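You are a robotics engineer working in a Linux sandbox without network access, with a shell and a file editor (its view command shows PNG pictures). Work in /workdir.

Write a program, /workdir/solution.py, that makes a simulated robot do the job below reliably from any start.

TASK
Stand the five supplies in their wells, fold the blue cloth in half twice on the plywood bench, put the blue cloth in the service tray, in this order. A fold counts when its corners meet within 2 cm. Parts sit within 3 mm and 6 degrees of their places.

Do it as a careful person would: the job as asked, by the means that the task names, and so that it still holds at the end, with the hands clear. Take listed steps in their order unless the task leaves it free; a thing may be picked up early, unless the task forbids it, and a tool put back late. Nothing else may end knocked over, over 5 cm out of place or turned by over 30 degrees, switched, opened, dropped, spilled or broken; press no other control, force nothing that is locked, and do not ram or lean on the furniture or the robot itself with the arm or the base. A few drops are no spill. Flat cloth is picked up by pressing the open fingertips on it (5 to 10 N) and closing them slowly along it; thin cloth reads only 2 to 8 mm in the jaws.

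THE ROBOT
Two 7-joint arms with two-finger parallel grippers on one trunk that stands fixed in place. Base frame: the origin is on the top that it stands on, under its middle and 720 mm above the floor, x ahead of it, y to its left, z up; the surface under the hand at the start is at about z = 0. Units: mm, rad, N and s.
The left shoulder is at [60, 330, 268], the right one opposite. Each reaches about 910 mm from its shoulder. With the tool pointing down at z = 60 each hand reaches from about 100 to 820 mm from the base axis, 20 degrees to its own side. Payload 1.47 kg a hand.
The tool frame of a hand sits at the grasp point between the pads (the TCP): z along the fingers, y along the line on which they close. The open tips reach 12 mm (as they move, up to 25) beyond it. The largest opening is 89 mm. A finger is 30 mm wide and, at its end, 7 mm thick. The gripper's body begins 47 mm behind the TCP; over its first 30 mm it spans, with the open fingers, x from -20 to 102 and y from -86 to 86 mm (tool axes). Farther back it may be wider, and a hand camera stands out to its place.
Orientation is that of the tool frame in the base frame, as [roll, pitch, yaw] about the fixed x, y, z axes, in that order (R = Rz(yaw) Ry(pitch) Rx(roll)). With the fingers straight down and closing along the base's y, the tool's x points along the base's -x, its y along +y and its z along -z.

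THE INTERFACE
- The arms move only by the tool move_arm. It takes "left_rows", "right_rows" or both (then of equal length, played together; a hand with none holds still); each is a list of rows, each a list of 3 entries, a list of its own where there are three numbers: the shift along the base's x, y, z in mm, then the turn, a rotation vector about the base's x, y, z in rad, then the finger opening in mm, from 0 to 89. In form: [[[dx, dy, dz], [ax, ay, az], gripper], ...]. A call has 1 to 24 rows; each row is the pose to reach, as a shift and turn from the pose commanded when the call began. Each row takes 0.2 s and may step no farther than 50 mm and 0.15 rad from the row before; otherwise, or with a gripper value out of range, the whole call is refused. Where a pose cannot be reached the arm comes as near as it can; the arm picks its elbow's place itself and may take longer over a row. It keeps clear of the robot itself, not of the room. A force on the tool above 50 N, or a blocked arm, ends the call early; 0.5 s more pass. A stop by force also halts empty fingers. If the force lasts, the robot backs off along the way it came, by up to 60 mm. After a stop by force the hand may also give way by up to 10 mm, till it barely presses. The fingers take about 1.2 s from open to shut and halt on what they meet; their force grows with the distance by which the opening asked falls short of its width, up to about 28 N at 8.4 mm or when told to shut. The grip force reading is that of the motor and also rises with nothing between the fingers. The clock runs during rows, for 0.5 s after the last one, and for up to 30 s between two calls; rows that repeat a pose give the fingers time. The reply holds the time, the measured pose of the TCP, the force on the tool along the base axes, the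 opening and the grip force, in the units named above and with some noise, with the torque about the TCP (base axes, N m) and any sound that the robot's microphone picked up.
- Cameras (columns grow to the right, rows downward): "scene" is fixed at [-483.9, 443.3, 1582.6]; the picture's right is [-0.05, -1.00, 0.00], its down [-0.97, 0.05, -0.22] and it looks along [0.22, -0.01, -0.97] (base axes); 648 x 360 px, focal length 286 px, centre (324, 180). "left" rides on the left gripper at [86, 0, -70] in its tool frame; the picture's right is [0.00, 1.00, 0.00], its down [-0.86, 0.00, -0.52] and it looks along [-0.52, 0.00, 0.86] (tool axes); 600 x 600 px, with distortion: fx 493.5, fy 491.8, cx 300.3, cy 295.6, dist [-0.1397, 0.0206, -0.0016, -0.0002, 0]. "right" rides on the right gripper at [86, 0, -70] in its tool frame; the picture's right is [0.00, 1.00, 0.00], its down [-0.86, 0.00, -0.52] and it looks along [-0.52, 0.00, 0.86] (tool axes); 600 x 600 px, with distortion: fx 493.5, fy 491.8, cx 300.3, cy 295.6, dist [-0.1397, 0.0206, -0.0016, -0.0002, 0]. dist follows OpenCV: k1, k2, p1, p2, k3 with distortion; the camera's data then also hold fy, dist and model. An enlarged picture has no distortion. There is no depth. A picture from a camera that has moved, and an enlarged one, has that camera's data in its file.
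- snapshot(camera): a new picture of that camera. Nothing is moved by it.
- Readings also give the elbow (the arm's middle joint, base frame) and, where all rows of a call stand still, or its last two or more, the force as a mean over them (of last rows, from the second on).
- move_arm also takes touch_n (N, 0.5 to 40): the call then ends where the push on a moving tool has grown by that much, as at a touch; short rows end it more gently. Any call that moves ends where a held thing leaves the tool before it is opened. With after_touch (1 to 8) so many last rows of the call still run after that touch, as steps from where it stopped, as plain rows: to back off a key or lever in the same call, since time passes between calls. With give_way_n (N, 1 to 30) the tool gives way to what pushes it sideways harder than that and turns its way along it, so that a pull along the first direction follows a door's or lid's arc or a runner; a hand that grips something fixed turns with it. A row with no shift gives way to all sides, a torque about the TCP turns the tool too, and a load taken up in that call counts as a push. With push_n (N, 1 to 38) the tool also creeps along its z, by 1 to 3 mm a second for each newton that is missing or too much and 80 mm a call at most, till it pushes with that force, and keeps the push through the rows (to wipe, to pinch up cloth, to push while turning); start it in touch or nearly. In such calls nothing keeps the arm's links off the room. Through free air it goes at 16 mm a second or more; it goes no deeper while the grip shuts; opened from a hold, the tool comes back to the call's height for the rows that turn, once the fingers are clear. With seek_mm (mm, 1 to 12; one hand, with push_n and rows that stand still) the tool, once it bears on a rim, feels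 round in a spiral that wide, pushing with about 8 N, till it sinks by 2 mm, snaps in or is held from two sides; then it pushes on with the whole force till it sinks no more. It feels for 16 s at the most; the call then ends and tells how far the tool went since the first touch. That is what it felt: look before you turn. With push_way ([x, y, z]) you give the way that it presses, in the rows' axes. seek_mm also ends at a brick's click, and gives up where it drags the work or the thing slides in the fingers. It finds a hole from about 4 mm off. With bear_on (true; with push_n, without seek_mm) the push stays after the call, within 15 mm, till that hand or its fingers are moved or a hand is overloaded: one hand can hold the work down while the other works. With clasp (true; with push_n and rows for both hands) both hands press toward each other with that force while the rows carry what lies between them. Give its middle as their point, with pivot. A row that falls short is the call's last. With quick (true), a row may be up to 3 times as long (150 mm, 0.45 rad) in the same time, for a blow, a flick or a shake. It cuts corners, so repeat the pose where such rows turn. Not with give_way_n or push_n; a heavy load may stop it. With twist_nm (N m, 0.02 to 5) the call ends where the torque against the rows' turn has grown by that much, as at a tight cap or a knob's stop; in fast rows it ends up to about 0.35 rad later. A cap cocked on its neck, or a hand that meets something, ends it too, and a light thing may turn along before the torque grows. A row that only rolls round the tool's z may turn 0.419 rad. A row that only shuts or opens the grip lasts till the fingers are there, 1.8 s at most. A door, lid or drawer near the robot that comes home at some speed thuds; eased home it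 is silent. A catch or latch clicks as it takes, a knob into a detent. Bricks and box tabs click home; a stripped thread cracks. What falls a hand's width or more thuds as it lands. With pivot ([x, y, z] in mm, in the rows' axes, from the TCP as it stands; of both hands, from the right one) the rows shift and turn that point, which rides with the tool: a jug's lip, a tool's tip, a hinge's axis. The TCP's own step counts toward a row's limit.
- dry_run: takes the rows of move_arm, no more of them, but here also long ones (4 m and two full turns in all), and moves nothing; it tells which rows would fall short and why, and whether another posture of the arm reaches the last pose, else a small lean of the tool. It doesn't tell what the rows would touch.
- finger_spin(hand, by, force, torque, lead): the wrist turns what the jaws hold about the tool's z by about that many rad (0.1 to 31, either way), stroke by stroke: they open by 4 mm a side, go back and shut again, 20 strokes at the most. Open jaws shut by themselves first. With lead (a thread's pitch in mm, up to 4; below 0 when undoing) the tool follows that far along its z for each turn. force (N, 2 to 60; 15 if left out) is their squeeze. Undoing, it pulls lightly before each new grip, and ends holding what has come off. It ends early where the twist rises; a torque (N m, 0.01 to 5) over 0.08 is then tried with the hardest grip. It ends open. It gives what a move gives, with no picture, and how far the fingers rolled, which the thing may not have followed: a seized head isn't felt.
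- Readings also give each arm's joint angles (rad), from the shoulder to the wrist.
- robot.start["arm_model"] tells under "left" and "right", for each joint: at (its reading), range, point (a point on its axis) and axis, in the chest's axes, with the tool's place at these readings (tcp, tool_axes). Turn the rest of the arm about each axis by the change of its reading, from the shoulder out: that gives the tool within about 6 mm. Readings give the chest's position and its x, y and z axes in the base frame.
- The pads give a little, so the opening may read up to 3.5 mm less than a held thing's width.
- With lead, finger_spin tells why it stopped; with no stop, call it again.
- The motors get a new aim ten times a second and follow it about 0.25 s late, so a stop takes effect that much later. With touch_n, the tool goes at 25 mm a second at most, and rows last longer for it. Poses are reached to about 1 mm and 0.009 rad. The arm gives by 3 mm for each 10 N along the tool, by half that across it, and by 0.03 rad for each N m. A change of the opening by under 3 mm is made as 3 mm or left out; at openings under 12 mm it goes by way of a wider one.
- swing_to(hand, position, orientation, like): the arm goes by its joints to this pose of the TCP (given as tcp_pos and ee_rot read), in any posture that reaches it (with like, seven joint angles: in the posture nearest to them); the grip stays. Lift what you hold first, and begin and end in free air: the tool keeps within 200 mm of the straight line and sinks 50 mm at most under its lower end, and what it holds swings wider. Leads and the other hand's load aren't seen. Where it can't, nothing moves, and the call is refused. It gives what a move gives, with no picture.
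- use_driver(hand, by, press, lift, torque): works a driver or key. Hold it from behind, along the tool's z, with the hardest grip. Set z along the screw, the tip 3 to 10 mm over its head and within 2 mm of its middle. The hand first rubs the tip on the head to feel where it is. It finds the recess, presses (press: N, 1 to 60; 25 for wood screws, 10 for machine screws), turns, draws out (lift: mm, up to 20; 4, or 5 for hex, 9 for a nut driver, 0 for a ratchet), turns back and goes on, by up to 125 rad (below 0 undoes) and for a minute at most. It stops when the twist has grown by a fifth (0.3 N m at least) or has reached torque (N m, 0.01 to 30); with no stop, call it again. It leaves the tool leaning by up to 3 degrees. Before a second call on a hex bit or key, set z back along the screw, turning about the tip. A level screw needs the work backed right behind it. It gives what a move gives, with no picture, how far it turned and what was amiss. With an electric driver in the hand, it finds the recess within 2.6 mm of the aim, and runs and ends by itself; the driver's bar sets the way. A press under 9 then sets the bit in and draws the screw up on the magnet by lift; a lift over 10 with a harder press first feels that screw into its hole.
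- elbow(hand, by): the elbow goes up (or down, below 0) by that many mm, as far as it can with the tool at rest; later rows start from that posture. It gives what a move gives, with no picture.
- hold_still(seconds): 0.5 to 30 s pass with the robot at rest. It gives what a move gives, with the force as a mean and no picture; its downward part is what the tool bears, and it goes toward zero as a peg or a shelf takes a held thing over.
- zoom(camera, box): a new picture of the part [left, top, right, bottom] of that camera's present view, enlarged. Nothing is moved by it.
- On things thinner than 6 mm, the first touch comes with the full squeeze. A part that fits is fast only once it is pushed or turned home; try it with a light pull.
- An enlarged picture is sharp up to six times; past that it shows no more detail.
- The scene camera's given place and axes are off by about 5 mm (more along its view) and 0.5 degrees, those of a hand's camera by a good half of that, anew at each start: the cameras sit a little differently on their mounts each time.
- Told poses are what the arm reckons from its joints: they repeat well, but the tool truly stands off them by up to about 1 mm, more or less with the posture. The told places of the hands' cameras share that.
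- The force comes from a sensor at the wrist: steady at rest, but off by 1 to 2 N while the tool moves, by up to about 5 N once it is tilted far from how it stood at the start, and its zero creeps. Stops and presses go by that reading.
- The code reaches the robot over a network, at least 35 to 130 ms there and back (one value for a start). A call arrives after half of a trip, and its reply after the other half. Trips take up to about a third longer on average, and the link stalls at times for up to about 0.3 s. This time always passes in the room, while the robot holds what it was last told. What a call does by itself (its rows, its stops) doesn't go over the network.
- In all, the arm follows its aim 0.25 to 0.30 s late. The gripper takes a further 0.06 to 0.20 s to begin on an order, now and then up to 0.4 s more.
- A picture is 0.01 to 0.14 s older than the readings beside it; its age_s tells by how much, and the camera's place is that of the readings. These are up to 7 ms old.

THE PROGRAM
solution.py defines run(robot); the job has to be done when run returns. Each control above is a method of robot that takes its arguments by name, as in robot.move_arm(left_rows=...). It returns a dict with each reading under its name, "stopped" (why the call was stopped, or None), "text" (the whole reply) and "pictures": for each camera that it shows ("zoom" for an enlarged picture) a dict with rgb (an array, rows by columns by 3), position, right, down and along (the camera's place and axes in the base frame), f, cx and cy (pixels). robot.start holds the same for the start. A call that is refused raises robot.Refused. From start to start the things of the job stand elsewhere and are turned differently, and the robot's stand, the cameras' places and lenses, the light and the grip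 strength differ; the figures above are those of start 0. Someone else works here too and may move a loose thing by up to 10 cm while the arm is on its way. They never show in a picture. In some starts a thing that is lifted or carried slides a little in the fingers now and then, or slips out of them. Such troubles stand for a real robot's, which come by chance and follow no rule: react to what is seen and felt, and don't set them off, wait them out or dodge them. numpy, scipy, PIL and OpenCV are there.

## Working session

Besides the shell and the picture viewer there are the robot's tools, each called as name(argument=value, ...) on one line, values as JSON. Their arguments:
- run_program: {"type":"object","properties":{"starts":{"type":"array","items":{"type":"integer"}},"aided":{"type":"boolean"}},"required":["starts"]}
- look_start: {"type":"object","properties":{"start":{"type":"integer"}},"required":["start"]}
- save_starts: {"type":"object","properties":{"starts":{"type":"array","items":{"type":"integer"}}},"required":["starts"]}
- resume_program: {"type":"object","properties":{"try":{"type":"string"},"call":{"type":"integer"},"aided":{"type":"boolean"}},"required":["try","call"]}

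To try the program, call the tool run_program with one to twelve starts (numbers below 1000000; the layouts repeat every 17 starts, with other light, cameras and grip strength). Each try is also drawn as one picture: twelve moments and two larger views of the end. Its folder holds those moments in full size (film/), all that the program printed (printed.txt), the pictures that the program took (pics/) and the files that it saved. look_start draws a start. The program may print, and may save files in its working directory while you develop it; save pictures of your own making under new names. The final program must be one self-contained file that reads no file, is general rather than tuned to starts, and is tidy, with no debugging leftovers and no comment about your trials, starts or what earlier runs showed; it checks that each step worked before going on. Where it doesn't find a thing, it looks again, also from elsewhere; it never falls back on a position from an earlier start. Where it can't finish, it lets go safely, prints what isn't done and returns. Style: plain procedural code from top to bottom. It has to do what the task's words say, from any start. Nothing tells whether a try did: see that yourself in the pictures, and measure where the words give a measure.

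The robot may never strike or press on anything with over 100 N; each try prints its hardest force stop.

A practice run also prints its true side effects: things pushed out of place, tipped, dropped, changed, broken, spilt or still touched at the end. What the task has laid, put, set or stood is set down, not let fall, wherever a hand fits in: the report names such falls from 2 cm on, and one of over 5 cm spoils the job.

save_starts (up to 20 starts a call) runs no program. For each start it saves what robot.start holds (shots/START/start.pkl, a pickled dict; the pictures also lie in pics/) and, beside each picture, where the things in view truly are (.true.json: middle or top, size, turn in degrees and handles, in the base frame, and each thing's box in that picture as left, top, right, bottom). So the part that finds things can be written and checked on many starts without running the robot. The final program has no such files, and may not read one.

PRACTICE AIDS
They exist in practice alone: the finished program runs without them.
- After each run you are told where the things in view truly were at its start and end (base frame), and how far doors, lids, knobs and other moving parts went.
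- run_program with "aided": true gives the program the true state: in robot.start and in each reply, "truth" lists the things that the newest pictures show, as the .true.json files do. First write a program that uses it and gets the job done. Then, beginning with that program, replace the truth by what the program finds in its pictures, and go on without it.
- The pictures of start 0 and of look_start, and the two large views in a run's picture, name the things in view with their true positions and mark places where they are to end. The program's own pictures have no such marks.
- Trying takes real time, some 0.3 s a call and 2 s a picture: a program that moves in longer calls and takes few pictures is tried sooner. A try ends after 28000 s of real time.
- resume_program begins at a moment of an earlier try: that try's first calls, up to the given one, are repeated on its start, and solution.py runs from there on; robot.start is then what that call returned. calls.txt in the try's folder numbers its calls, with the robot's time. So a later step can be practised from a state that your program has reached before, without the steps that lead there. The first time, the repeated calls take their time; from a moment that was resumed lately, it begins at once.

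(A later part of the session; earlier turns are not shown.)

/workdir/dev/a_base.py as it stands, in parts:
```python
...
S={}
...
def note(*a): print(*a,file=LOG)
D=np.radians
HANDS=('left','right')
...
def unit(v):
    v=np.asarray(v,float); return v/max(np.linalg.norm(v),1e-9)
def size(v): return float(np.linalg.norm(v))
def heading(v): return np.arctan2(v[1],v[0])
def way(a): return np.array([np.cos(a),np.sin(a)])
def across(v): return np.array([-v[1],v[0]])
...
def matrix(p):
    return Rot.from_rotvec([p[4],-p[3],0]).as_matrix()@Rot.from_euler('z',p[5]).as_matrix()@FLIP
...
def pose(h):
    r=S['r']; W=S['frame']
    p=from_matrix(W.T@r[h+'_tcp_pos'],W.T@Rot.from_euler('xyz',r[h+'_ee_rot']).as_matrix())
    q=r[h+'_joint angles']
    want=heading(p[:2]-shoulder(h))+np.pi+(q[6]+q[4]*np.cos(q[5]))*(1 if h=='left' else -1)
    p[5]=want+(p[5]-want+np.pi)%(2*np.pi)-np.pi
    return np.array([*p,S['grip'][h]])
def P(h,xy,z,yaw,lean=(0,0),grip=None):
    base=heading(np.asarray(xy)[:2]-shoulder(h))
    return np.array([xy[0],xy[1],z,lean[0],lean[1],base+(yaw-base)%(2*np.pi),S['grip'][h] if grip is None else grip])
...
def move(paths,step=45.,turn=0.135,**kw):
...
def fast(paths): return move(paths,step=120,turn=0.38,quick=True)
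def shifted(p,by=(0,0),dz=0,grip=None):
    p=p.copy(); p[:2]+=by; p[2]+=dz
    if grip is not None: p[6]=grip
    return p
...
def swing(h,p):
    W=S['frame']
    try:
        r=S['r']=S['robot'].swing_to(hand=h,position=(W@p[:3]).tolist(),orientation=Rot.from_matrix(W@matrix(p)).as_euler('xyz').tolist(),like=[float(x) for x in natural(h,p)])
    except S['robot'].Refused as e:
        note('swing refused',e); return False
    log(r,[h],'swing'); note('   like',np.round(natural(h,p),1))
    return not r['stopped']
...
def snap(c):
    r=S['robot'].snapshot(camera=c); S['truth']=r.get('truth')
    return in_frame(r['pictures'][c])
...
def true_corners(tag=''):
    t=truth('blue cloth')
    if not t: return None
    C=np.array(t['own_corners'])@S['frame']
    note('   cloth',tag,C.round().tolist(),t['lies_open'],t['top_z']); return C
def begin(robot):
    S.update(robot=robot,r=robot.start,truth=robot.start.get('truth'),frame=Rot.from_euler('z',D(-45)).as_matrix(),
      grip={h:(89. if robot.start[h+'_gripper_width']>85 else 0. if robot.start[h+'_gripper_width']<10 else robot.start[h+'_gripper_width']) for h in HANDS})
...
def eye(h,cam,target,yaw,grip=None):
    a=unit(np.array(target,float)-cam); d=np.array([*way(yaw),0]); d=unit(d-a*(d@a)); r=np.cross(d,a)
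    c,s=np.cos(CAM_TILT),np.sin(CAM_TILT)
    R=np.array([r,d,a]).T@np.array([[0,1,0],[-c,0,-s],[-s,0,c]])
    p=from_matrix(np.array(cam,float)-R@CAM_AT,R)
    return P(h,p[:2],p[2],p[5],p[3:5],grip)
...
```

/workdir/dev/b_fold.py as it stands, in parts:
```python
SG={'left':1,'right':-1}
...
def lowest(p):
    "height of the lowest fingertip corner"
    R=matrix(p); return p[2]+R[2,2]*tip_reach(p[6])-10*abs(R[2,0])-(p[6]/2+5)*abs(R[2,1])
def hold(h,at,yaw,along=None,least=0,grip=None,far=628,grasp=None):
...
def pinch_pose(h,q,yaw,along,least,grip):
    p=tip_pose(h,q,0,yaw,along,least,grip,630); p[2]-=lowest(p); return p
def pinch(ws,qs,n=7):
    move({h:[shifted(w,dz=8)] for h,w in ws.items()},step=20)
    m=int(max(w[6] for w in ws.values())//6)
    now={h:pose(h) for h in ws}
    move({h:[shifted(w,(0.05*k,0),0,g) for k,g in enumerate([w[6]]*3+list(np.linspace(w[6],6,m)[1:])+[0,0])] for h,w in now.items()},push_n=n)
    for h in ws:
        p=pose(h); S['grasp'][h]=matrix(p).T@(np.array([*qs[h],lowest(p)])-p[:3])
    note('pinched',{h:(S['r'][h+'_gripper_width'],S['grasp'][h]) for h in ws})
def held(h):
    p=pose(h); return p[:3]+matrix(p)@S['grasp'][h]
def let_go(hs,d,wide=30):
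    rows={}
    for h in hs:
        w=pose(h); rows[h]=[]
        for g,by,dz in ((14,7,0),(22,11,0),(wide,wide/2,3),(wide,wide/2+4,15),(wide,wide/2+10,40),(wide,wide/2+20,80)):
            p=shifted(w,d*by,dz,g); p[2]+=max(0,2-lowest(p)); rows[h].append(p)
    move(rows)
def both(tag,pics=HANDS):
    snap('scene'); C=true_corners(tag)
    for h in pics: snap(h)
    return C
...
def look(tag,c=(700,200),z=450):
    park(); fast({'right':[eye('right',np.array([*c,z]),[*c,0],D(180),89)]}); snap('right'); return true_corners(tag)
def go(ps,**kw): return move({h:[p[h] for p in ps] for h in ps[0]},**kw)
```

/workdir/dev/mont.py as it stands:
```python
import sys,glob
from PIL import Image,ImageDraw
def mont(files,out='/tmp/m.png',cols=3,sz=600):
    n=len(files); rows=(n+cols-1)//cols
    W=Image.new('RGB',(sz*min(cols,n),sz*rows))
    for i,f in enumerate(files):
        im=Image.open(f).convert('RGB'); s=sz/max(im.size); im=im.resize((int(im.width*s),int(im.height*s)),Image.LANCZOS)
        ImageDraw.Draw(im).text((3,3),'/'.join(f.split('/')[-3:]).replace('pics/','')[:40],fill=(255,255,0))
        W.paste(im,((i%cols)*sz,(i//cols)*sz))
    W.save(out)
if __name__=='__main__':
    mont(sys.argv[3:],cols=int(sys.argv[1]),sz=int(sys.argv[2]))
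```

View /tmp/m.png

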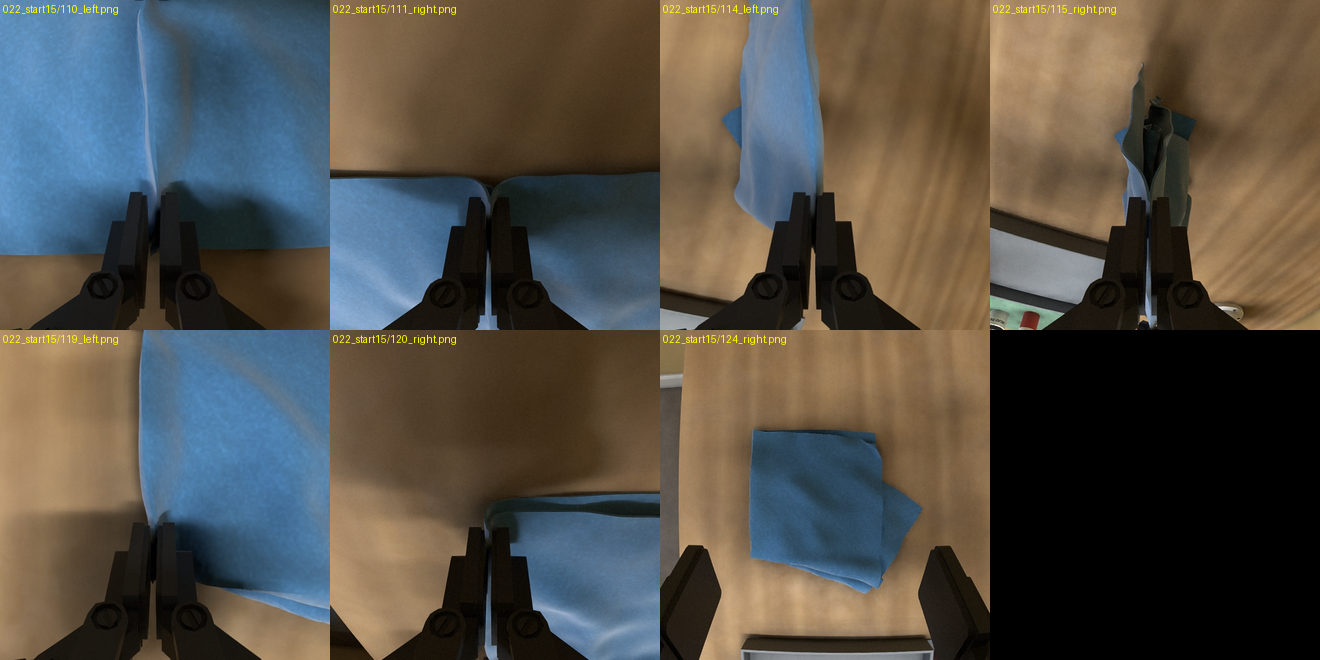

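```bash
cd /workdir; tail -24 runs/022_start15/calls.txt | head -12; cat > dev/exp.py <<'EOF'

def run(robot):
    begin(robot); S['grasp']={}
    snap('scene'); C=true_corners('start')
    A=(C[0,:2]+C[3,:2])/2; B=C[2,:2]; e=unit(B-A); n2=across(e); M=(A+B)/2
    qs={'left':M-n2*(164-12),'right':M-n2*10}
    ws={'left':pinch_pose('left',qs['left'],heading(-n2),n2,30,44),'right':pinch_pose('right',qs['right'],heading(-n2),-n2,0,48)}
    swing('right',shifted(ws['right'],dz=150))
    fast({h:[shifted(w,dz=130)] for h,w in ws.items()})
    fast({h:[shifted(w,dz=50)] for h,w in ws.items()})
    pinch(ws,qs,5); 
    S['robot'].zoom(camera='right',box=[220,280,380,440])
    p={h:pose(h) for h in HANDS}
    for z in (10,25,45,70,100,130,170):
        go([{h:shifted(p[h],n2*SG[h]*2,z) for h in HANDS}],step=15)
        S['robot'].zoom(camera='right',box=[200,240,400,440]); snap('scene'); true_corners(z)
EOF
cat dev/a_base.py dev/b_fold.py dev/exp.py > solution.py; python3 -c "import solution"; rm -f log.txt
```

```text
74 159.7 s move_arm
75 154.4 s snapshot
76 154.5 s snapshot
77 157.6 s swing_to
78 159.9 s move_arm
79 160.9 s move_arm
80 162.2 s move_arm
81 170.8 s move_arm
82 170.9 s snapshot
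83 171.0 s snapshot
84 171.0 s snapshot
85 173.8 s move_arm
```

resume_program(try="018_start15", call=75, aided=true)

```text
start 15: the program ran to its end; ended at 183 s after 28 calls; force stops 0; side effects: screen cloth is still touched; picture: runs/023_start15/film.png
truly, at the start (base frame, mm): contact spray can middle [216.0, 65.0, 62.0], turned -113.0 degrees; flux bottle middle [114.0, 159.0, 47.0], turned 14.0 degrees; solder tube middle [125.0, 67.0, 47.0], turned 105.0 degrees; glue tube middle [171.0, 123.0, 42.0], turned 141.0 degrees; paste jar middle [237.0, 149.0, 36.0], turned 62.0 degrees; blue cloth middle [558.0, -431.0, 22.0], its own corners [[617.0, -528.0, 10.0], [620.0, -424.0, 1.0], [548.0, -343.0, 1.0], [523.0, -533.0, 2.0]], 20% lying open; plywood bench top [134.0, -149.0, 0.0], turned 135.0 degrees; service tray top [371.0, -82.0, 4.0], turned 135.0 degrees; service tray middle [346.0, -106.0, 15.0], turned 135.0 degrees; supplies mat middle [197.0, 119.0, 6.0], turned 135.0 degrees
truly, at the end (base frame, mm): contact spray can middle [216.0, 65.0, 62.0], turned -113.0 degrees; flux bottle middle [114.0, 159.0, 47.0], turned 14.0 degrees; solder tube middle [125.0, 67.0, 47.0], turned 105.0 degrees; glue tube middle [171.0, 123.0, 42.0], turned 141.0 degrees; paste jar middle [237.0, 149.0, 36.0], turned 62.0 degrees; blue cloth middle [569.0, -371.0, 102.0], its own corners [[649.0, -382.0, 24.0], [624.0, -407.0, 44.0], [638.0, -396.0, 16.0], [634.0, -394.0, 17.0]], 8% lying open; plywood bench top [134.0, -149.0, 0.0], turned 135.0 degrees; service tray top [371.0, -82.0, 4.0], turned 135.0 degrees; service tray middle [346.0, -106.0, 15.0], turned 135.0 degrees
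```

```bash
cd /workdir; grep -E " r \[|cloth|pinched" runs/023_start15/log.txt | tail -16 | cut -c1-130; python3 dev/mont.py 4 330 $(ls runs/023_start15/pics/*.png | grep zoom | tail -8)
```

```text
 173.6  r [720.3 165.7  29.1] l[ 0. -0.] y204 F[ 0.6 -0.4  5. ] w8.4 q[-0.2, 0.6, 0.1, 1.8, -0.1, 0.7, 0.3]
pinched {'left': (3.0, array([-15.6,  -1.1,  21. ])), 'right': (8.4, array([-0.9, -0.2, 24.5]))}
 174.6  r [717.3 164.2  35.8] l[-0. -0.] y204 F[0.1 0.6 0.2] w6.1 q[-0.2, 0.6, 0.1, 1.8, -0.1, 0.7, 0.3]
   cloth 10 [[667.0, 310.0, 3.0], [782.0, 54.0, 11.0], [795.0, 35.0, 1.0], [663.0, 306.0, 1.0]] 0.45 28.0
 175.9  r [718.1 164.8  54.6] l[0. 0.] y204 F[-0.   0.3  0. ] w6.1 q[-0.2, 0.5, 0.1, 1.8, -0.1, 0.8, 0.3]
   cloth 25 [[670.0, 306.0, 3.0], [783.0, 60.0, 10.0], [795.0, 42.0, 1.0], [665.0, 303.0, 1.0]] 0.44 48.0
 177.1  r [718.1 164.6  73.4] l[ 0. -1.] y204 F[-0.1  0.4  0.3] w6.1 q[-0.2, 0.5, 0.1, 1.8, -0.1, 0.8, 0.3]
   cloth 45 [[677.0, 298.0, 3.0], [779.0, 70.0, 10.0], [792.0, 51.0, 1.0], [672.0, 293.0, 1.0]] 0.41 68.0
 178.2  r [719.1 164.7  99.1] l[-0. -0.] y204 F[-0.   0.3  0.1] w6.1 q[-0.2, 0.5, 0.1, 1.8, -0.1, 0.9, 0.3]
   cloth 70 [[687.0, 281.0, 3.0], [772.0, 89.0, 10.0], [786.0, 70.0, 1.0], [682.0, 278.0, 1.0]] 0.36 92.0
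 179.6  r [718.3 165.5 129.7] l[ 0. -0.] y204 F[-0.1 -0.  -0.1] w6.1 q[-0.2, 0.4, 0.1, 1.8, -0.1, 1.0, 0.3]
   cloth 100 [[705.0, 251.0, 3.0], [760.0, 125.0, 9.0], [774.0, 108.0, 1.0], [699.0, 248.0, 1.0]] 0.27 122.0
 180.9  r [718.8 164.7 158.7] l[ 0. -1.] y204 F[ 0.1  0.4 -0.5] w6.1 q[-0.2, 0.4, 0.1, 1.7, -0.1, 1.0, 0.3]
   cloth 130 [[722.0, 217.0, 2.0], [747.0, 147.0, 15.0], [759.0, 136.0, 1.0], [716.0, 214.0, 1.0]] 0.18 151.0
 182.4  r [718.7 164.3 199.5] l[ 0. -0.] y204 F[-0.   0.4 -0.1] w6.1 q[-0.2, 0.4, 0.1, 1.7, -0.0, 1.1, 0.3]
   cloth 170 [[730.0, 188.0, 24.0], [730.0, 153.0, 44.0], [732.0, 170.0, 16.0], [726.0, 169.0, 17.0]] 0.08 192.0
```

View /tmp/m.png

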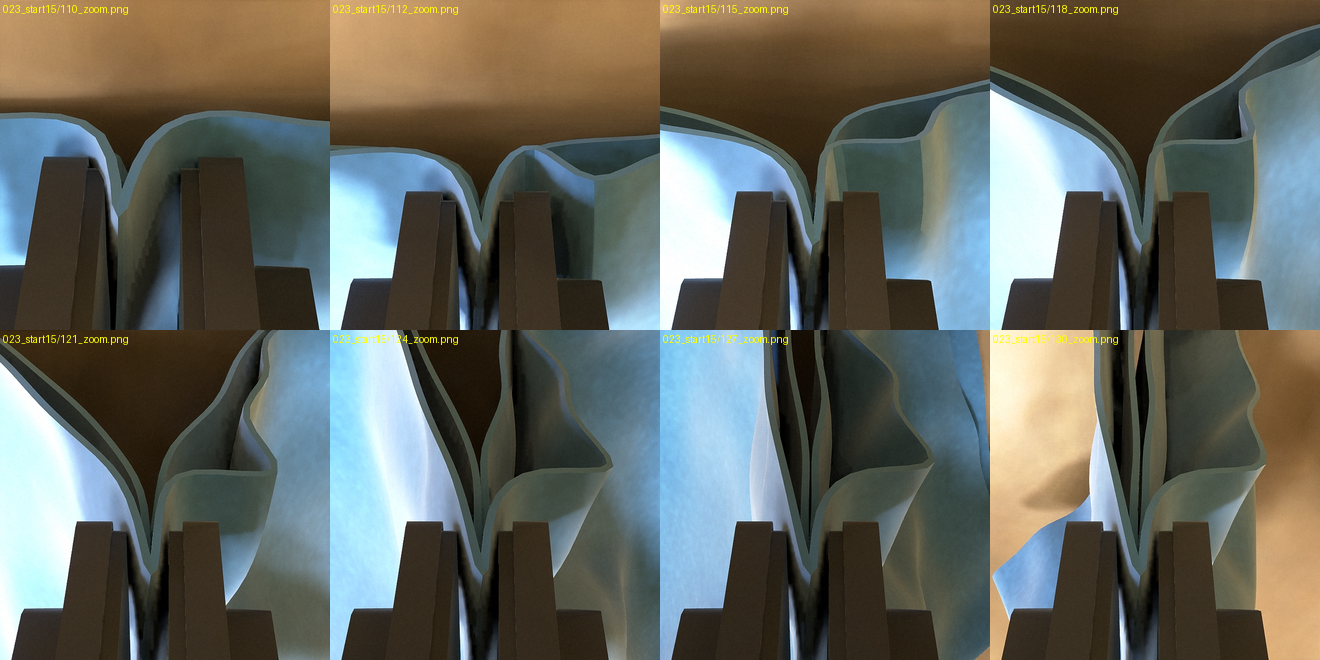

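```bash
cd /workdir; tail -2 runs/023_start15/calls.txt; cat > dev/exp.py <<'EOF'

def run(robot):
    begin(robot); S['grasp']={'left':np.array([-15.6,-1.1,21]),'right':np.array([-0.9,-0.2,24.5])}
    span=size((held('left')-held('right'))[:2])+2; note('span',span)
    def pair(L,th,z,least=32): return {'left':hold('left',(*L,z),th+np.pi,least=least),'right':hold('right',(*(L+way(th)*span),z),th+np.pi,-way(th),6)}
    E=np.array([560,300.]); n=way(D(90))
    go([pair(E-n*230,0,180)],step=35)
    go([pair(E-n*190,0,140),pair(E-n*70,0,58),pair(E,0,10)],step=35)
    both('down',[])
    let_go(HANDS,n)
    C=look('fold2',(640,220),350)
    note('spread',max(size(a-b) for a in C for b in C))
    fast({'right':[eye('right',np.array([640,400,130.]),[640,300,0],D(270),89)]}); snap('right')
    fast({'right':[eye('right',np.array([840,230,130.]),[720,230,0],D(180),89)]}); snap('right')
EOF
cat dev/a_base.py dev/b_fold.py dev/exp.py > solution.py; python3 -c "import solution"; rm -f log.txt
```

```text
102 182.5 s zoom
103 182.6 s snapshot
```

resume_program(try="023_start15", call=103, aided=true)

```text
start 15: the program ran to its end; ended at 199 s after 11 calls; force stops 0; side effects: none; picture: runs/024_start15/film.png
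truly, at the start (base frame, mm): contact spray can middle [216.0, 65.0, 62.0], turned -113.0 degrees; flux bottle middle [114.0, 159.0, 47.0], turned 14.0 degrees; solder tube middle [125.0, 67.0, 47.0], turned 105.0 degrees; glue tube middle [171.0, 123.0, 42.0], turned 141.0 degrees; paste jar middle [237.0, 149.0, 36.0], turned 62.0 degrees; blue cloth middle [558.0, -431.0, 22.0], its own corners [[617.0, -528.0, 10.0], [620.0, -424.0, 1.0], [548.0, -343.0, 1.0], [523.0, -533.0, 2.0]], 20% lying open; plywood bench top [134.0, -149.0, 0.0], turned 135.0 degrees; service tray top [371.0, -82.0, 4.0], turned 135.0 degrees; service tray middle [346.0, -106.0, 15.0], turned 135.0 degrees; supplies mat middle [197.0, 119.0, 6.0], turned 135.0 degrees
truly, at the end (base frame, mm): contact spray can middle [216.0, 65.0, 62.0], turned -113.0 degrees; flux bottle middle [114.0, 159.0, 47.0], turned 14.0 degrees; solder tube middle [125.0, 67.0, 47.0], turned 105.0 degrees; glue tube middle [171.0, 123.0, 42.0], turned 141.0 degrees; paste jar middle [237.0, 149.0, 36.0], turned 62.0 degrees; blue cloth middle [617.0, -289.0, 5.0], its own corners [[631.0, -394.0, 1.0], [617.0, -388.0, 14.0], [613.0, -407.0, 1.0], [611.0, -396.0, 1.0]], 26% lying open; plywood bench top [134.0, -149.0, 0.0], turned 135.0 degrees; service tray top [371.0, -82.0, 4.0], turned 135.0 degrees; supplies mat middle [197.0, 119.0, 6.0], turned 135.0 degrees; service tray middle [346.0, -106.0, 15.0], turned 135.0 degrees
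```

```bash
cd /workdir; tail -12 runs/024_start15/log.txt | cut -c1-150; python3 dev/mont.py 3 440 $(ls runs/024_start15/pics/*.png | grep -v scene | tail -3); tail -6 runs/024_start15/calls.txt
```

```text
 184.5  r [702.1  69.5 204.5] l[-6. -0.] y180 F[-0.1  0.4 -0.2] w5.7 q[-0.3, 0.2, 0.0, 1.9, 0.1, 1.2, 0.5]
 187.1  l [562.4 299.   38.2] l[32.  1.] y180 F[-0.2  0.8  3.1] w2.7 q[0.3, 1.1, 0.7, 1.4, -1.2, 0.4, 0.6]
 187.1  r [703.4 302.3  36.2] l[-6.  0.] y180 F[0.6 0.6 3.8] w6.1 q[-0.0, 0.9, 0.1, 1.2, 0.0, 1.1, 0.8]
   cloth down [[725.0, 168.0, 1.0], [711.0, 163.0, 14.0], [722.0, 148.0, 1.0], [713.0, 153.0, 2.0]] 0.25 29.0
 189.8  l [561.7 333.8 115.7] l[32.  1.] y180 F[-0.8  1.1 -0.3] w30.0 q[0.1, 1.0, 0.8, 1.4, -1.1, 0.6, 0.5]
 189.8  r [703.6 334.6 113.1] l[-6.  0.] y180 F[-0.   0.6  0.1] w30.0 q[0.0, 0.9, 0.1, 0.9, 0.0, 1.3, 0.9]
 192.6  l [199.7 380.4 330.9] l[20. -0.] y180 F[-0.3  0.7 -0.2] w39.9 q[-1.5, 0.9, 2.3, 2.3, -0.7, 1.2, 0.3]
 194.1  r [602.5 219.8 246.7] l[31.  0.] y180 F[0.4 0.3 0.2] w88.9 q[0.4, -0.0, -0.1, 2.1, -0.6, 0.8, 1.4]
   cloth fold2 [[725.0, 168.0, 1.0], [711.0, 162.0, 14.0], [721.0, 146.0, 1.0], [712.0, 152.0, 1.0]] 0.26 19.0
spread 23.366642891095896
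 196.7  r [640.  307.8  71.7] l[ 0. -6.] y270 F[-0.4  0.5 -0.2] w88.9 q[0.0, 0.8, 0.2, 1.4, -0.2, 1.1, -0.5]
 199.1  r [741.1 230.2  77.4] l[-12.  -0.] y180 F[ 0.1  0.6 -0.1] w88.9 q[-0.1, 0.8, -0.0, 1.2, 0.2, 1.2, 0.6]
109 194.1 s move_arm
110 194.1 s snapshot
111 196.7 s move_arm
112 196.8 s snapshot
113 199.1 s move_arm
114 199.2 s snapshot
```

View /tmp/m.png

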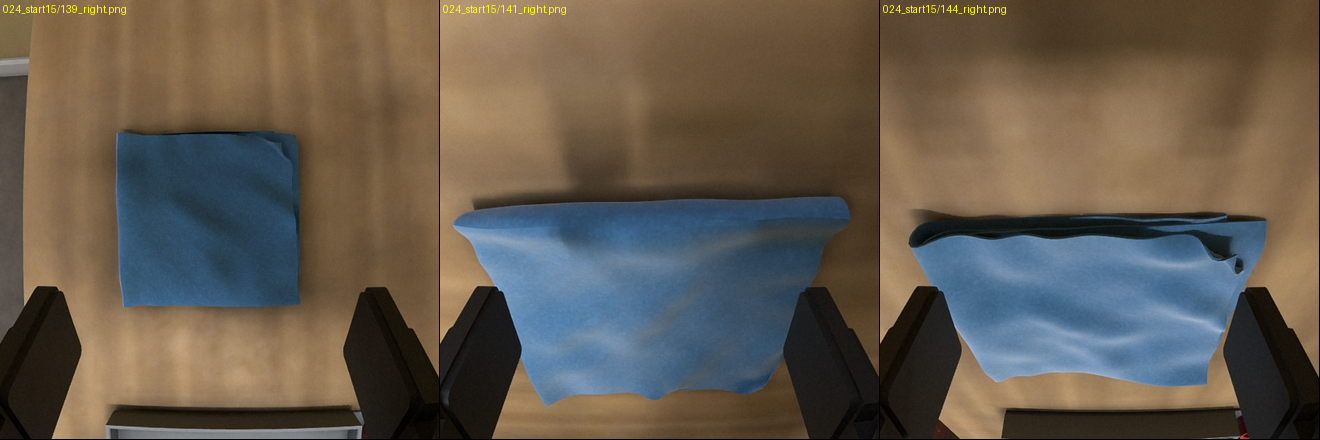

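```bash
cd /workdir; cat >> dev/b_fold.py <<'EOF'
def scoop(ws,qs,n,force=5):
    "closes with the finger that stands against n kept still"
    move({h:[shifted(w,dz=10)] for h,w in ws.items()},step=20)
    now={h:pose(h) for h in ws}; w0=max(w[6] for w in ws.values())
    gs=[w0]*3+list(np.linspace(w0,6,int(w0//4))[1:])+[0,0]
    move({h:[shifted(w,-n*(w0-max(g,6))/2+0.02*k,0,g) for k,g in enumerate(gs)] for h,w in now.items()},push_n=force)
    for h in ws:
        p=pose(h); S['grasp'][h]=matrix(p).T@(np.array([*(qs[h]-n*(w0-6)/2),lowest(p)])-p[:3])
    note('scooped',{h:(S['r'][h+'_gripper_width'],S['grasp'][h]) for h in ws})
EOF
cat > dev/exp.py <<'EOF'

def run(robot):
    begin(robot); S['grasp']={}; n=way(D(90)); W0=48; crest=312
    qs={'left':np.array([548+14,crest+4-W0/2]),'right':np.array([720-15,crest+4-W0/2])}
    ws={'left':pinch_pose('left',qs['left'],D(180),(1,0),32,W0),'right':pinch_pose('right',qs['right'],D(180),(-1,0),0,W0)}
    for w in ws.values(): w[3:5]-=n*D(3); w[:2]+=n*1.3
    swing('left',shifted(ws['left'],(-100,0),dz=200))
    fast({h:[shifted(w,dz=130)] for h,w in ws.items()})
    fast({h:[shifted(w,dz=50)] for h,w in ws.items()})
    scoop(ws,qs,n); both('scooped')
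    span=size(qs['left']-qs['right'])-2
    def pair(L,th,z,least=32): return {'left':hold('left',(*L,z),th+np.pi,way(th),least=least),'right':hold('right',(*(L+way(th)*span),z),th+np.pi,-way(th),6)}
    L0=held('left')[:2]
    go([pair(L0-n*d,0,z) for d,z in ((5,30),(40,100),(90,190))],step=30)
    both('lifted')
    E=np.array([320-72,250.])
    go([pair(E-n*140,0,190)],step=45)
    both('hang',[])
    go([pair(E-n*140,0,145),pair(E-n*120,0,115),pair(E-n*50,0,50),pair(E,0,15)],step=35)
    both('down')
    let_go(HANDS,n,44)
    fast({'left':[P('left',(60,380),330,D(180),(0,0),40)]})
    fast({'right':[eye('right',np.array([320,204,350.]),[320,204,0],D(180),89)]}); snap('right'); C=true_corners('tray')
    note('spread',max(size(a-b) for a in C for b in C))
EOF
cat dev/a_base.py dev/b_fold.py dev/exp.py > solution.py; python3 -c "import solution"; rm -f log.txt
```

```text
(no output)
```

resume_program(try="024_start15", call=110, aided=true)

```text
start 15: the program ran to its end; ended at 221 s after 22 calls; force stops 0; side effects: none; picture: runs/025_start15/film.png
truly, at the start (base frame, mm): contact spray can middle [216.0, 65.0, 62.0], turned -113.0 degrees; flux bottle middle [114.0, 159.0, 47.0], turned 14.0 degrees; solder tube middle [125.0, 67.0, 47.0], turned 105.0 degrees; glue tube middle [171.0, 123.0, 42.0], turned 141.0 degrees; paste jar middle [237.0, 149.0, 36.0], turned 62.0 degrees; blue cloth middle [558.0, -431.0, 22.0], its own corners [[617.0, -528.0, 10.0], [620.0, -424.0, 1.0], [548.0, -343.0, 1.0], [523.0, -533.0, 2.0]], 20% lying open; plywood bench top [134.0, -149.0, 0.0], turned 135.0 degrees; service tray top [371.0, -82.0, 4.0], turned 135.0 degrees; service tray middle [346.0, -106.0, 15.0], turned 135.0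 degrees; supplies mat middle [197.0, 119.0, 6.0], turned 135.0 degrees
truly, at the end (base frame, mm): contact spray can middle [216.0, 65.0, 62.0], turned -113.0 degrees; flux bottle middle [114.0, 159.0, 47.0], turned 14.0 degrees; solder tube middle [125.0, 67.0, 47.0], turned 105.0 degrees; glue tube middle [171.0, 123.0, 42.0], turned 141.0 degrees; paste jar middle [237.0, 149.0, 36.0], turned 62.0 degrees; blue cloth middle [394.0, -125.0, 26.0], its own corners [[336.0, -149.0, 8.0], [413.0, -189.0, 5.0], [373.0, -195.0, 5.0], [358.0, -186.0, 5.0]], 15% lying open; plywood bench top [134.0, -149.0, 0.0], turned 135.0 degrees; service tray top [371.0, -82.0, 4.0], turned 135.0 degrees; service tray middle [346.0, -106.0, 15.0], turned 135.0 degrees; supplies mat middle [197.0, 119.0, 6.0], turned 135.0 degrees
```

```bash
cd /workdir; cat runs/025_start15/log.txt | cut -c1-150 | tail -26; python3 dev/mont.py 4 330 $(ls runs/025_start15/pics/*.png | grep -v scene | tail -7)
```

```text
   like [ 0.7  0.2  0.   1.8  0.   1.  -0.1]
 200.0  l [558.5 293.6 155.6] l[32. -3.] y180 F[-0.8  1.2 -0.2] w47.9 q[1.0, 0.7, -0.3, 1.5, 0.5, 0.5, -0.4]
 200.0  r [705.4 293.6 152.6] l[-0. -3.] y180 F[-0.1  0.6  0.2] w47.9 q[0.1, 0.7, 0.0, 1.2, -0.0, 1.2, 0.9]
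 200.8  l [559.7 294.   83.3] l[33. -3.] y180 F[-0.6  1.2  2. ] w47.9 q[0.9, 0.8, -0.2, 1.5, 0.6, 0.3, -0.5]
 200.8  r [707.2 295.4  79.8] l[ 0. -2.] y180 F[0.6 1.2 2.3] w47.9 q[0.1, 0.8, 0.0, 1.3, -0.0, 1.1, 0.9]
 202.7  l [555.1 292.5  29.2] l[32. -2.] y180 F[-1.6  1.1  3.5] w47.9 q[0.9, 0.9, -0.2, 1.4, 0.6, 0.2, -0.5]
 202.7  r [702.6 291.3  28. ] l[-0. -4.] y180 F[0.1 0.4 0.1] w47.9 q[0.1, 0.9, 0.0, 1.3, -0.1, 1.0, 0.9]
 206.9  l [556.2 273.8  29.3] l[32. -3.] y180 F[-1.3  3.7  4.5] w0.0 q[1.0, 0.9, -0.2, 1.4, 0.6, 0.2, -0.5]
 206.9  r [703.1 272.6  32.3] l[ 0. -3.] y180 F[-1.2  0.6  6.1] w5.3 q[0.1, 0.8, 0.0, 1.4, -0.0, 0.9, 0.9]
scooped {'left': (0.0, array([-8.9,  1.5, 25.5])), 'right': (5.3, array([ 1.9,  0.2, 24.8]))}
   cloth scooped [[738.0, 169.0, 1.0], [726.0, 166.0, 14.0], [736.0, 148.0, 1.0], [727.0, 153.0, 2.0]] 0.22 36.0
 209.5  l [554.8 178.8 214. ] l[32. -0.] y180 F[-0.6  1.1  0.4] w0.0 q[1.3, 0.7, -0.5, 1.4, 0.4, 0.6, -0.1]
 209.5  r [703.2 179.5 210.5] l[-6. -0.] y180 F[-0.3  0.4  0. ] w4.6 q[-0.1, 0.4, 0.0, 1.5, 0.1, 1.3, 0.7]
   cloth lifted [[699.0, 203.0, 45.0], [716.0, 167.0, 78.0], [714.0, 197.0, 53.0], [699.0, 177.0, 47.0]] 0.09 215.0
 212.7  l [243.  113.8 214.7] l[32.  0.] y180 F[-1.   1.1 -0.1] w0.0 q[2.0, -0.4, -0.8, 2.5, -1.0, 0.6, 1.1]
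 212.7  r [390.3 110.8 214.7] l[-6. -0.] y180 F[-0.1  0.6 -0.3] w4.6 q[0.1, -0.5, 0.2, 2.5, 0.2, 1.2, 1.0]
   cloth hang [[400.0, 112.0, 49.0], [405.0, 94.0, 83.0], [405.0, 120.0, 57.0], [388.0, 97.0, 52.0]] 0.09 219.0
 215.4  l [241.3 251.2  40.9] l[32. -0.] y180 F[-0.5  0.9 -0.2] w0.0 q[0.7, 0.2, 0.1, 2.4, -2.8, 0.0, 2.8]
 215.4  r [390.  250.4  41. ] l[-6. -0.] y180 F[ 0.3 -0.6  2. ] w4.9 q[0.2, 0.3, 0.3, 2.3, 0.0, 0.6, 1.3]
   cloth down [[344.0, 132.0, 8.0], [426.0, 159.0, 8.0], [402.0, 126.0, 5.0], [392.0, 124.0, 10.0]] 0.14 68.0
 218.4  l [241.5 293.7 120.6] l[32. -0.] y180 F[-0.4  1.   0. ] w43.7 q[0.6, 0.1, 0.0, 2.3, -2.8, -0.2, 2.7]
 218.4  r [389.8 292.2 120. ] l[-6. -0.] y180 F[-0.1  0.6  0.1] w43.7 q[0.2, 0.3, 0.3, 2.1, 0.0, 0.9, 1.3]
 219.7  l [ 59.8 378.5 330. ] l[ 1. -0.] y180 F[ 0.1  0.4 -0.1] w40.3 q[-0.1, -0.2, 0.4, 2.0, -3.1, -1.4, 2.6]
 220.7  r [283.2 202.9 245.7] l[31.  1.] y180 F[-0.3  0.7  0.3] w88.9 q[0.5, -0.2, 0.5, 2.3, -0.4, 1.2, 2.0]
   cloth tray [[343.0, 132.0, 8.0], [426.0, 158.0, 5.0], [402.0, 126.0, 5.0], [385.0, 122.0, 5.0]] 0.15 56.0
spread 86.82165628459295
```

View /tmp/m.png

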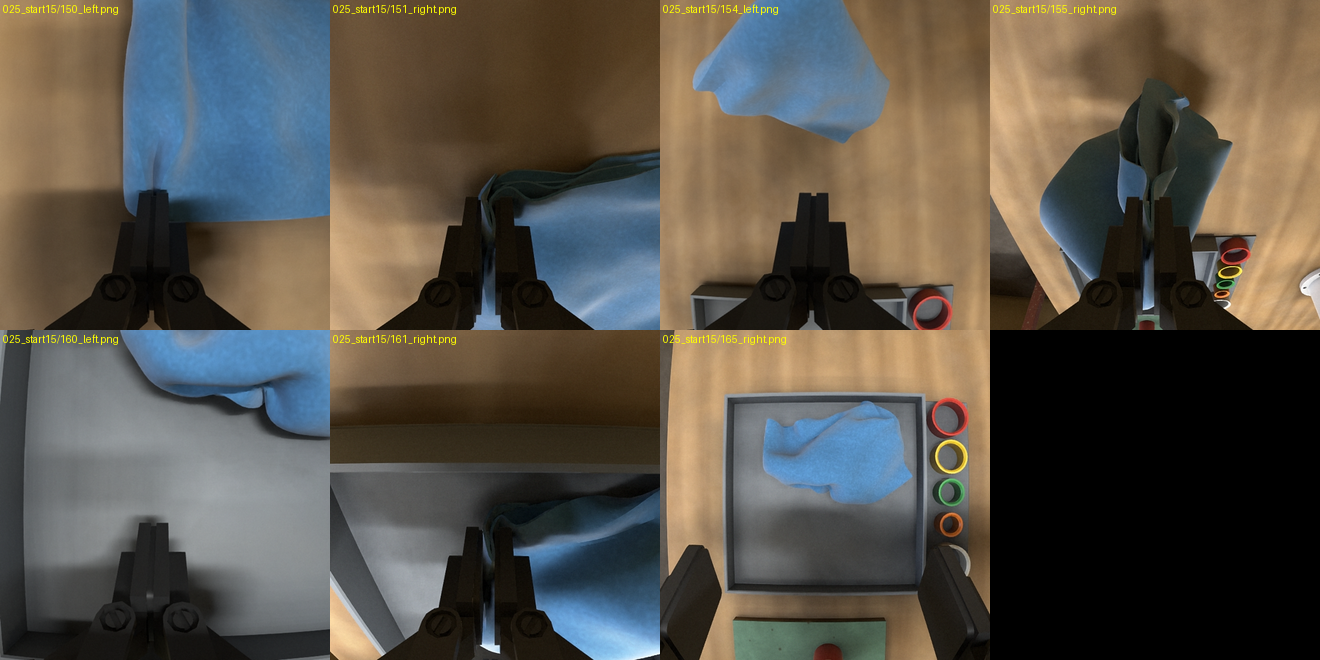

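```bash
cd /workdir; cat > dev/exp.py <<'EOF'

def run(robot):
    begin(robot); S['grasp']={}; n=way(D(90)); W0=48; crest=312
    qs={'right':np.array([634,crest+4-W0/2])}
    ws={'right':pinch_pose('right',qs['right'],D(180),(-1,0),0,W0)}
    for w in ws.values(): w[3:5]-=n*D(3); w[:2]+=n*1.3
    fast({h:[shifted(w,dz=60)] for h,w in ws.items()})
    scoop(ws,qs,n); both('scooped',['right'])
    def one(L,z): return {'right':hold('right',(*L,z),np.pi)}
    L0=held('right')[:2]
    go([one(L0-n*d,z) for d,z in ((5,30),(40,100),(90,190))],step=30)
    fast({'left':[eye('left',np.array([450,330,200.]),[634,180,120],D(140),40)]})
    both('lifted')
    fast({'left':[P('left',(60,380),330,D(180),(0,0),40)]})
    E=np.array([320,262.])
    go([one(E-n*150,190)],step=45)
    both('hang',[])
    go([one(E-n*150,150),one(E-n*125,110),one(E-n*50,45),one(E,15)],step=35)
    both('down',['right'])
    let_go(['right'],n,44)
    fast({'right':[eye('right',np.array([320,204,350.]),[320,204,0],D(180),89)]}); snap('right'); C=true_corners('tray')
    note('spread',max(size(a-b) for a in C for b in C))
EOF
cat dev/a_base.py dev/b_fold.py dev/exp.py > solution.py; python3 -c "import solution"; rm -f log.txt
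```

```text
(no output)
```

resume_program(try="024_start15", call=110, aided=true)

```text
start 15: the program ran to its end; ended at 221 s after 19 calls; force stops 0; side effects: none; picture: runs/026_start15/film.png
truly, at the start (base frame, mm): contact spray can middle [216.0, 65.0, 62.0], turned -113.0 degrees; flux bottle middle [114.0, 159.0, 47.0], turned 14.0 degrees; solder tube middle [125.0, 67.0, 47.0], turned 105.0 degrees; glue tube middle [171.0, 123.0, 42.0], turned 141.0 degrees; paste jar middle [237.0, 149.0, 36.0], turned 62.0 degrees; blue cloth middle [558.0, -431.0, 22.0], its own corners [[617.0, -528.0, 10.0], [620.0, -424.0, 1.0], [548.0, -343.0, 1.0], [523.0, -533.0, 2.0]], 20% lying open; plywood bench top [134.0, -149.0, 0.0], turned 135.0 degrees; service tray top [371.0, -82.0, 4.0], turned 135.0 degrees; service tray middle [346.0, -106.0, 15.0], turned 135.0 degrees; supplies mat middle [197.0, 119.0, 6.0], turned 135.0 degrees
truly, at the end (base frame, mm): contact spray can middle [216.0, 65.0, 62.0], turned -113.0 degrees; flux bottle middle [114.0, 159.0, 47.0], turned 14.0 degrees; solder tube middle [125.0, 67.0, 47.0], turned 105.0 degrees; glue tube middle [171.0, 123.0, 42.0], turned 141.0 degrees; paste jar middle [237.0, 149.0, 36.0], turned 62.0 degrees; blue cloth middle [377.0, -83.0, 11.0], its own corners [[389.0, -185.0, 7.0], [369.0, -169.0, 25.0], [366.0, -192.0, 10.0], [368.0, -192.0, 10.0]], 24% lying open; plywood bench top [134.0, -149.0, 0.0], turned 135.0 degrees; service tray top [371.0, -82.0, 4.0], turned 135.0 degrees; service tray middle [346.0, -106.0, 15.0], turned 135.0 degrees; supplies mat middle [197.0, 119.0, 6.0], turned 135.0 degrees
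```

```bash
cd /workdir; cat runs/026_start15/log.txt | cut -c1-150 | tail -26; python3 dev/mont.py 4 330 $(ls runs/026_start15/pics/*.png | grep -v scene | tail -5)
```

```text
 196.4  r [634.6 294.7  83.6] l[ 0. -3.] y180 F[-0.1  0.4 -0.1] w47.9 q[0.1, 0.6, 0.1, 1.6, -0.1, 1.0, 1.0]
 197.6  r [633.7 293.3  33.9] l[ 0. -3.] y180 F[-0.   0.4  0.4] w47.9 q[0.1, 0.7, 0.1, 1.6, -0.1, 0.9, 1.0]
 206.2  r [634.5 273.3  27.8] l[ 0. -3.] y180 F[-0.5 -0.1  5.9] w6.1 q[0.1, 0.7, 0.0, 1.7, -0.1, 0.8, 1.0]
scooped {'right': (6.1, array([-0.5,  1.1, 24.8]))}
   cloth scooped [[720.0, 158.0, 1.0], [704.0, 156.0, 14.0], [714.0, 137.0, 1.0], [706.0, 144.0, 1.0]] 0.23 35.0
 208.7  r [634.1 180.  212.1] l[-0. -0.] y180 F[-0.4  0.6 -0.1] w3.4 q[-0.0, 0.2, 0.0, 1.9, -0.0, 1.1, 0.8]
 211.2  l [518.9 277.1 131.7] l[ 78. -67.] y137 F[-1.2  2.9  0.6] w39.9 q[-0.4, 2.0, 1.6, 1.7, 0.2, 0.3, -2.2]
   cloth lifted [[708.0, 202.0, 39.0], [698.0, 156.0, 67.0], [704.0, 169.0, 42.0], [703.0, 170.0, 40.0]] 0.08 216.0
 213.5  l [ 59.3 379.1 328.8] l[ 0. -0.] y180 F[ 0.1 -0.3  0.3] w39.9 q[-2.2, 0.8, 2.8, 2.4, -0.2, 1.5, -0.1]
 215.8  r [320.7 113.  214.6] l[-0.  0.] y180 F[ 0.1  0.8 -0.3] w3.4 q[0.3, -0.6, 0.3, 2.6, 0.2, 1.1, 1.2]
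   cloth hang [[399.0, 133.0, 43.0], [385.0, 93.0, 70.0], [390.0, 107.0, 45.0], [390.0, 108.0, 44.0]] 0.08 219.0
 218.3  r [320.  263.5  39.7] l[ 0. -0.] y180 F[-0.1  0.6  0.2] w3.4 q[0.2, 0.3, 0.4, 2.3, -0.2, 0.6, 1.7]
   cloth down [[406.0, 144.0, 7.0], [380.0, 141.0, 25.0], [395.0, 123.0, 11.0], [396.0, 124.0, 10.0]] 0.23 44.0
 220.2  r [320.5 304.6 119.5] l[0. 0.] y180 F[ 0.3  0.4 -0.3] w43.7 q[0.2, 0.3, 0.5, 2.1, -0.2, 0.8, 1.6]
 221.2  r [283.1 204.4 246.3] l[31.  1.] y180 F[-0.   0.7  0.3] w88.9 q[0.4, -0.2, 0.6, 2.2, -0.4, 1.2, 2.0]
   cloth tray [[406.0, 144.0, 7.0], [380.0, 141.0, 25.0], [395.0, 123.0, 10.0], [396.0, 124.0, 10.0]] 0.24 38.0
spread 31.30495168499704
```

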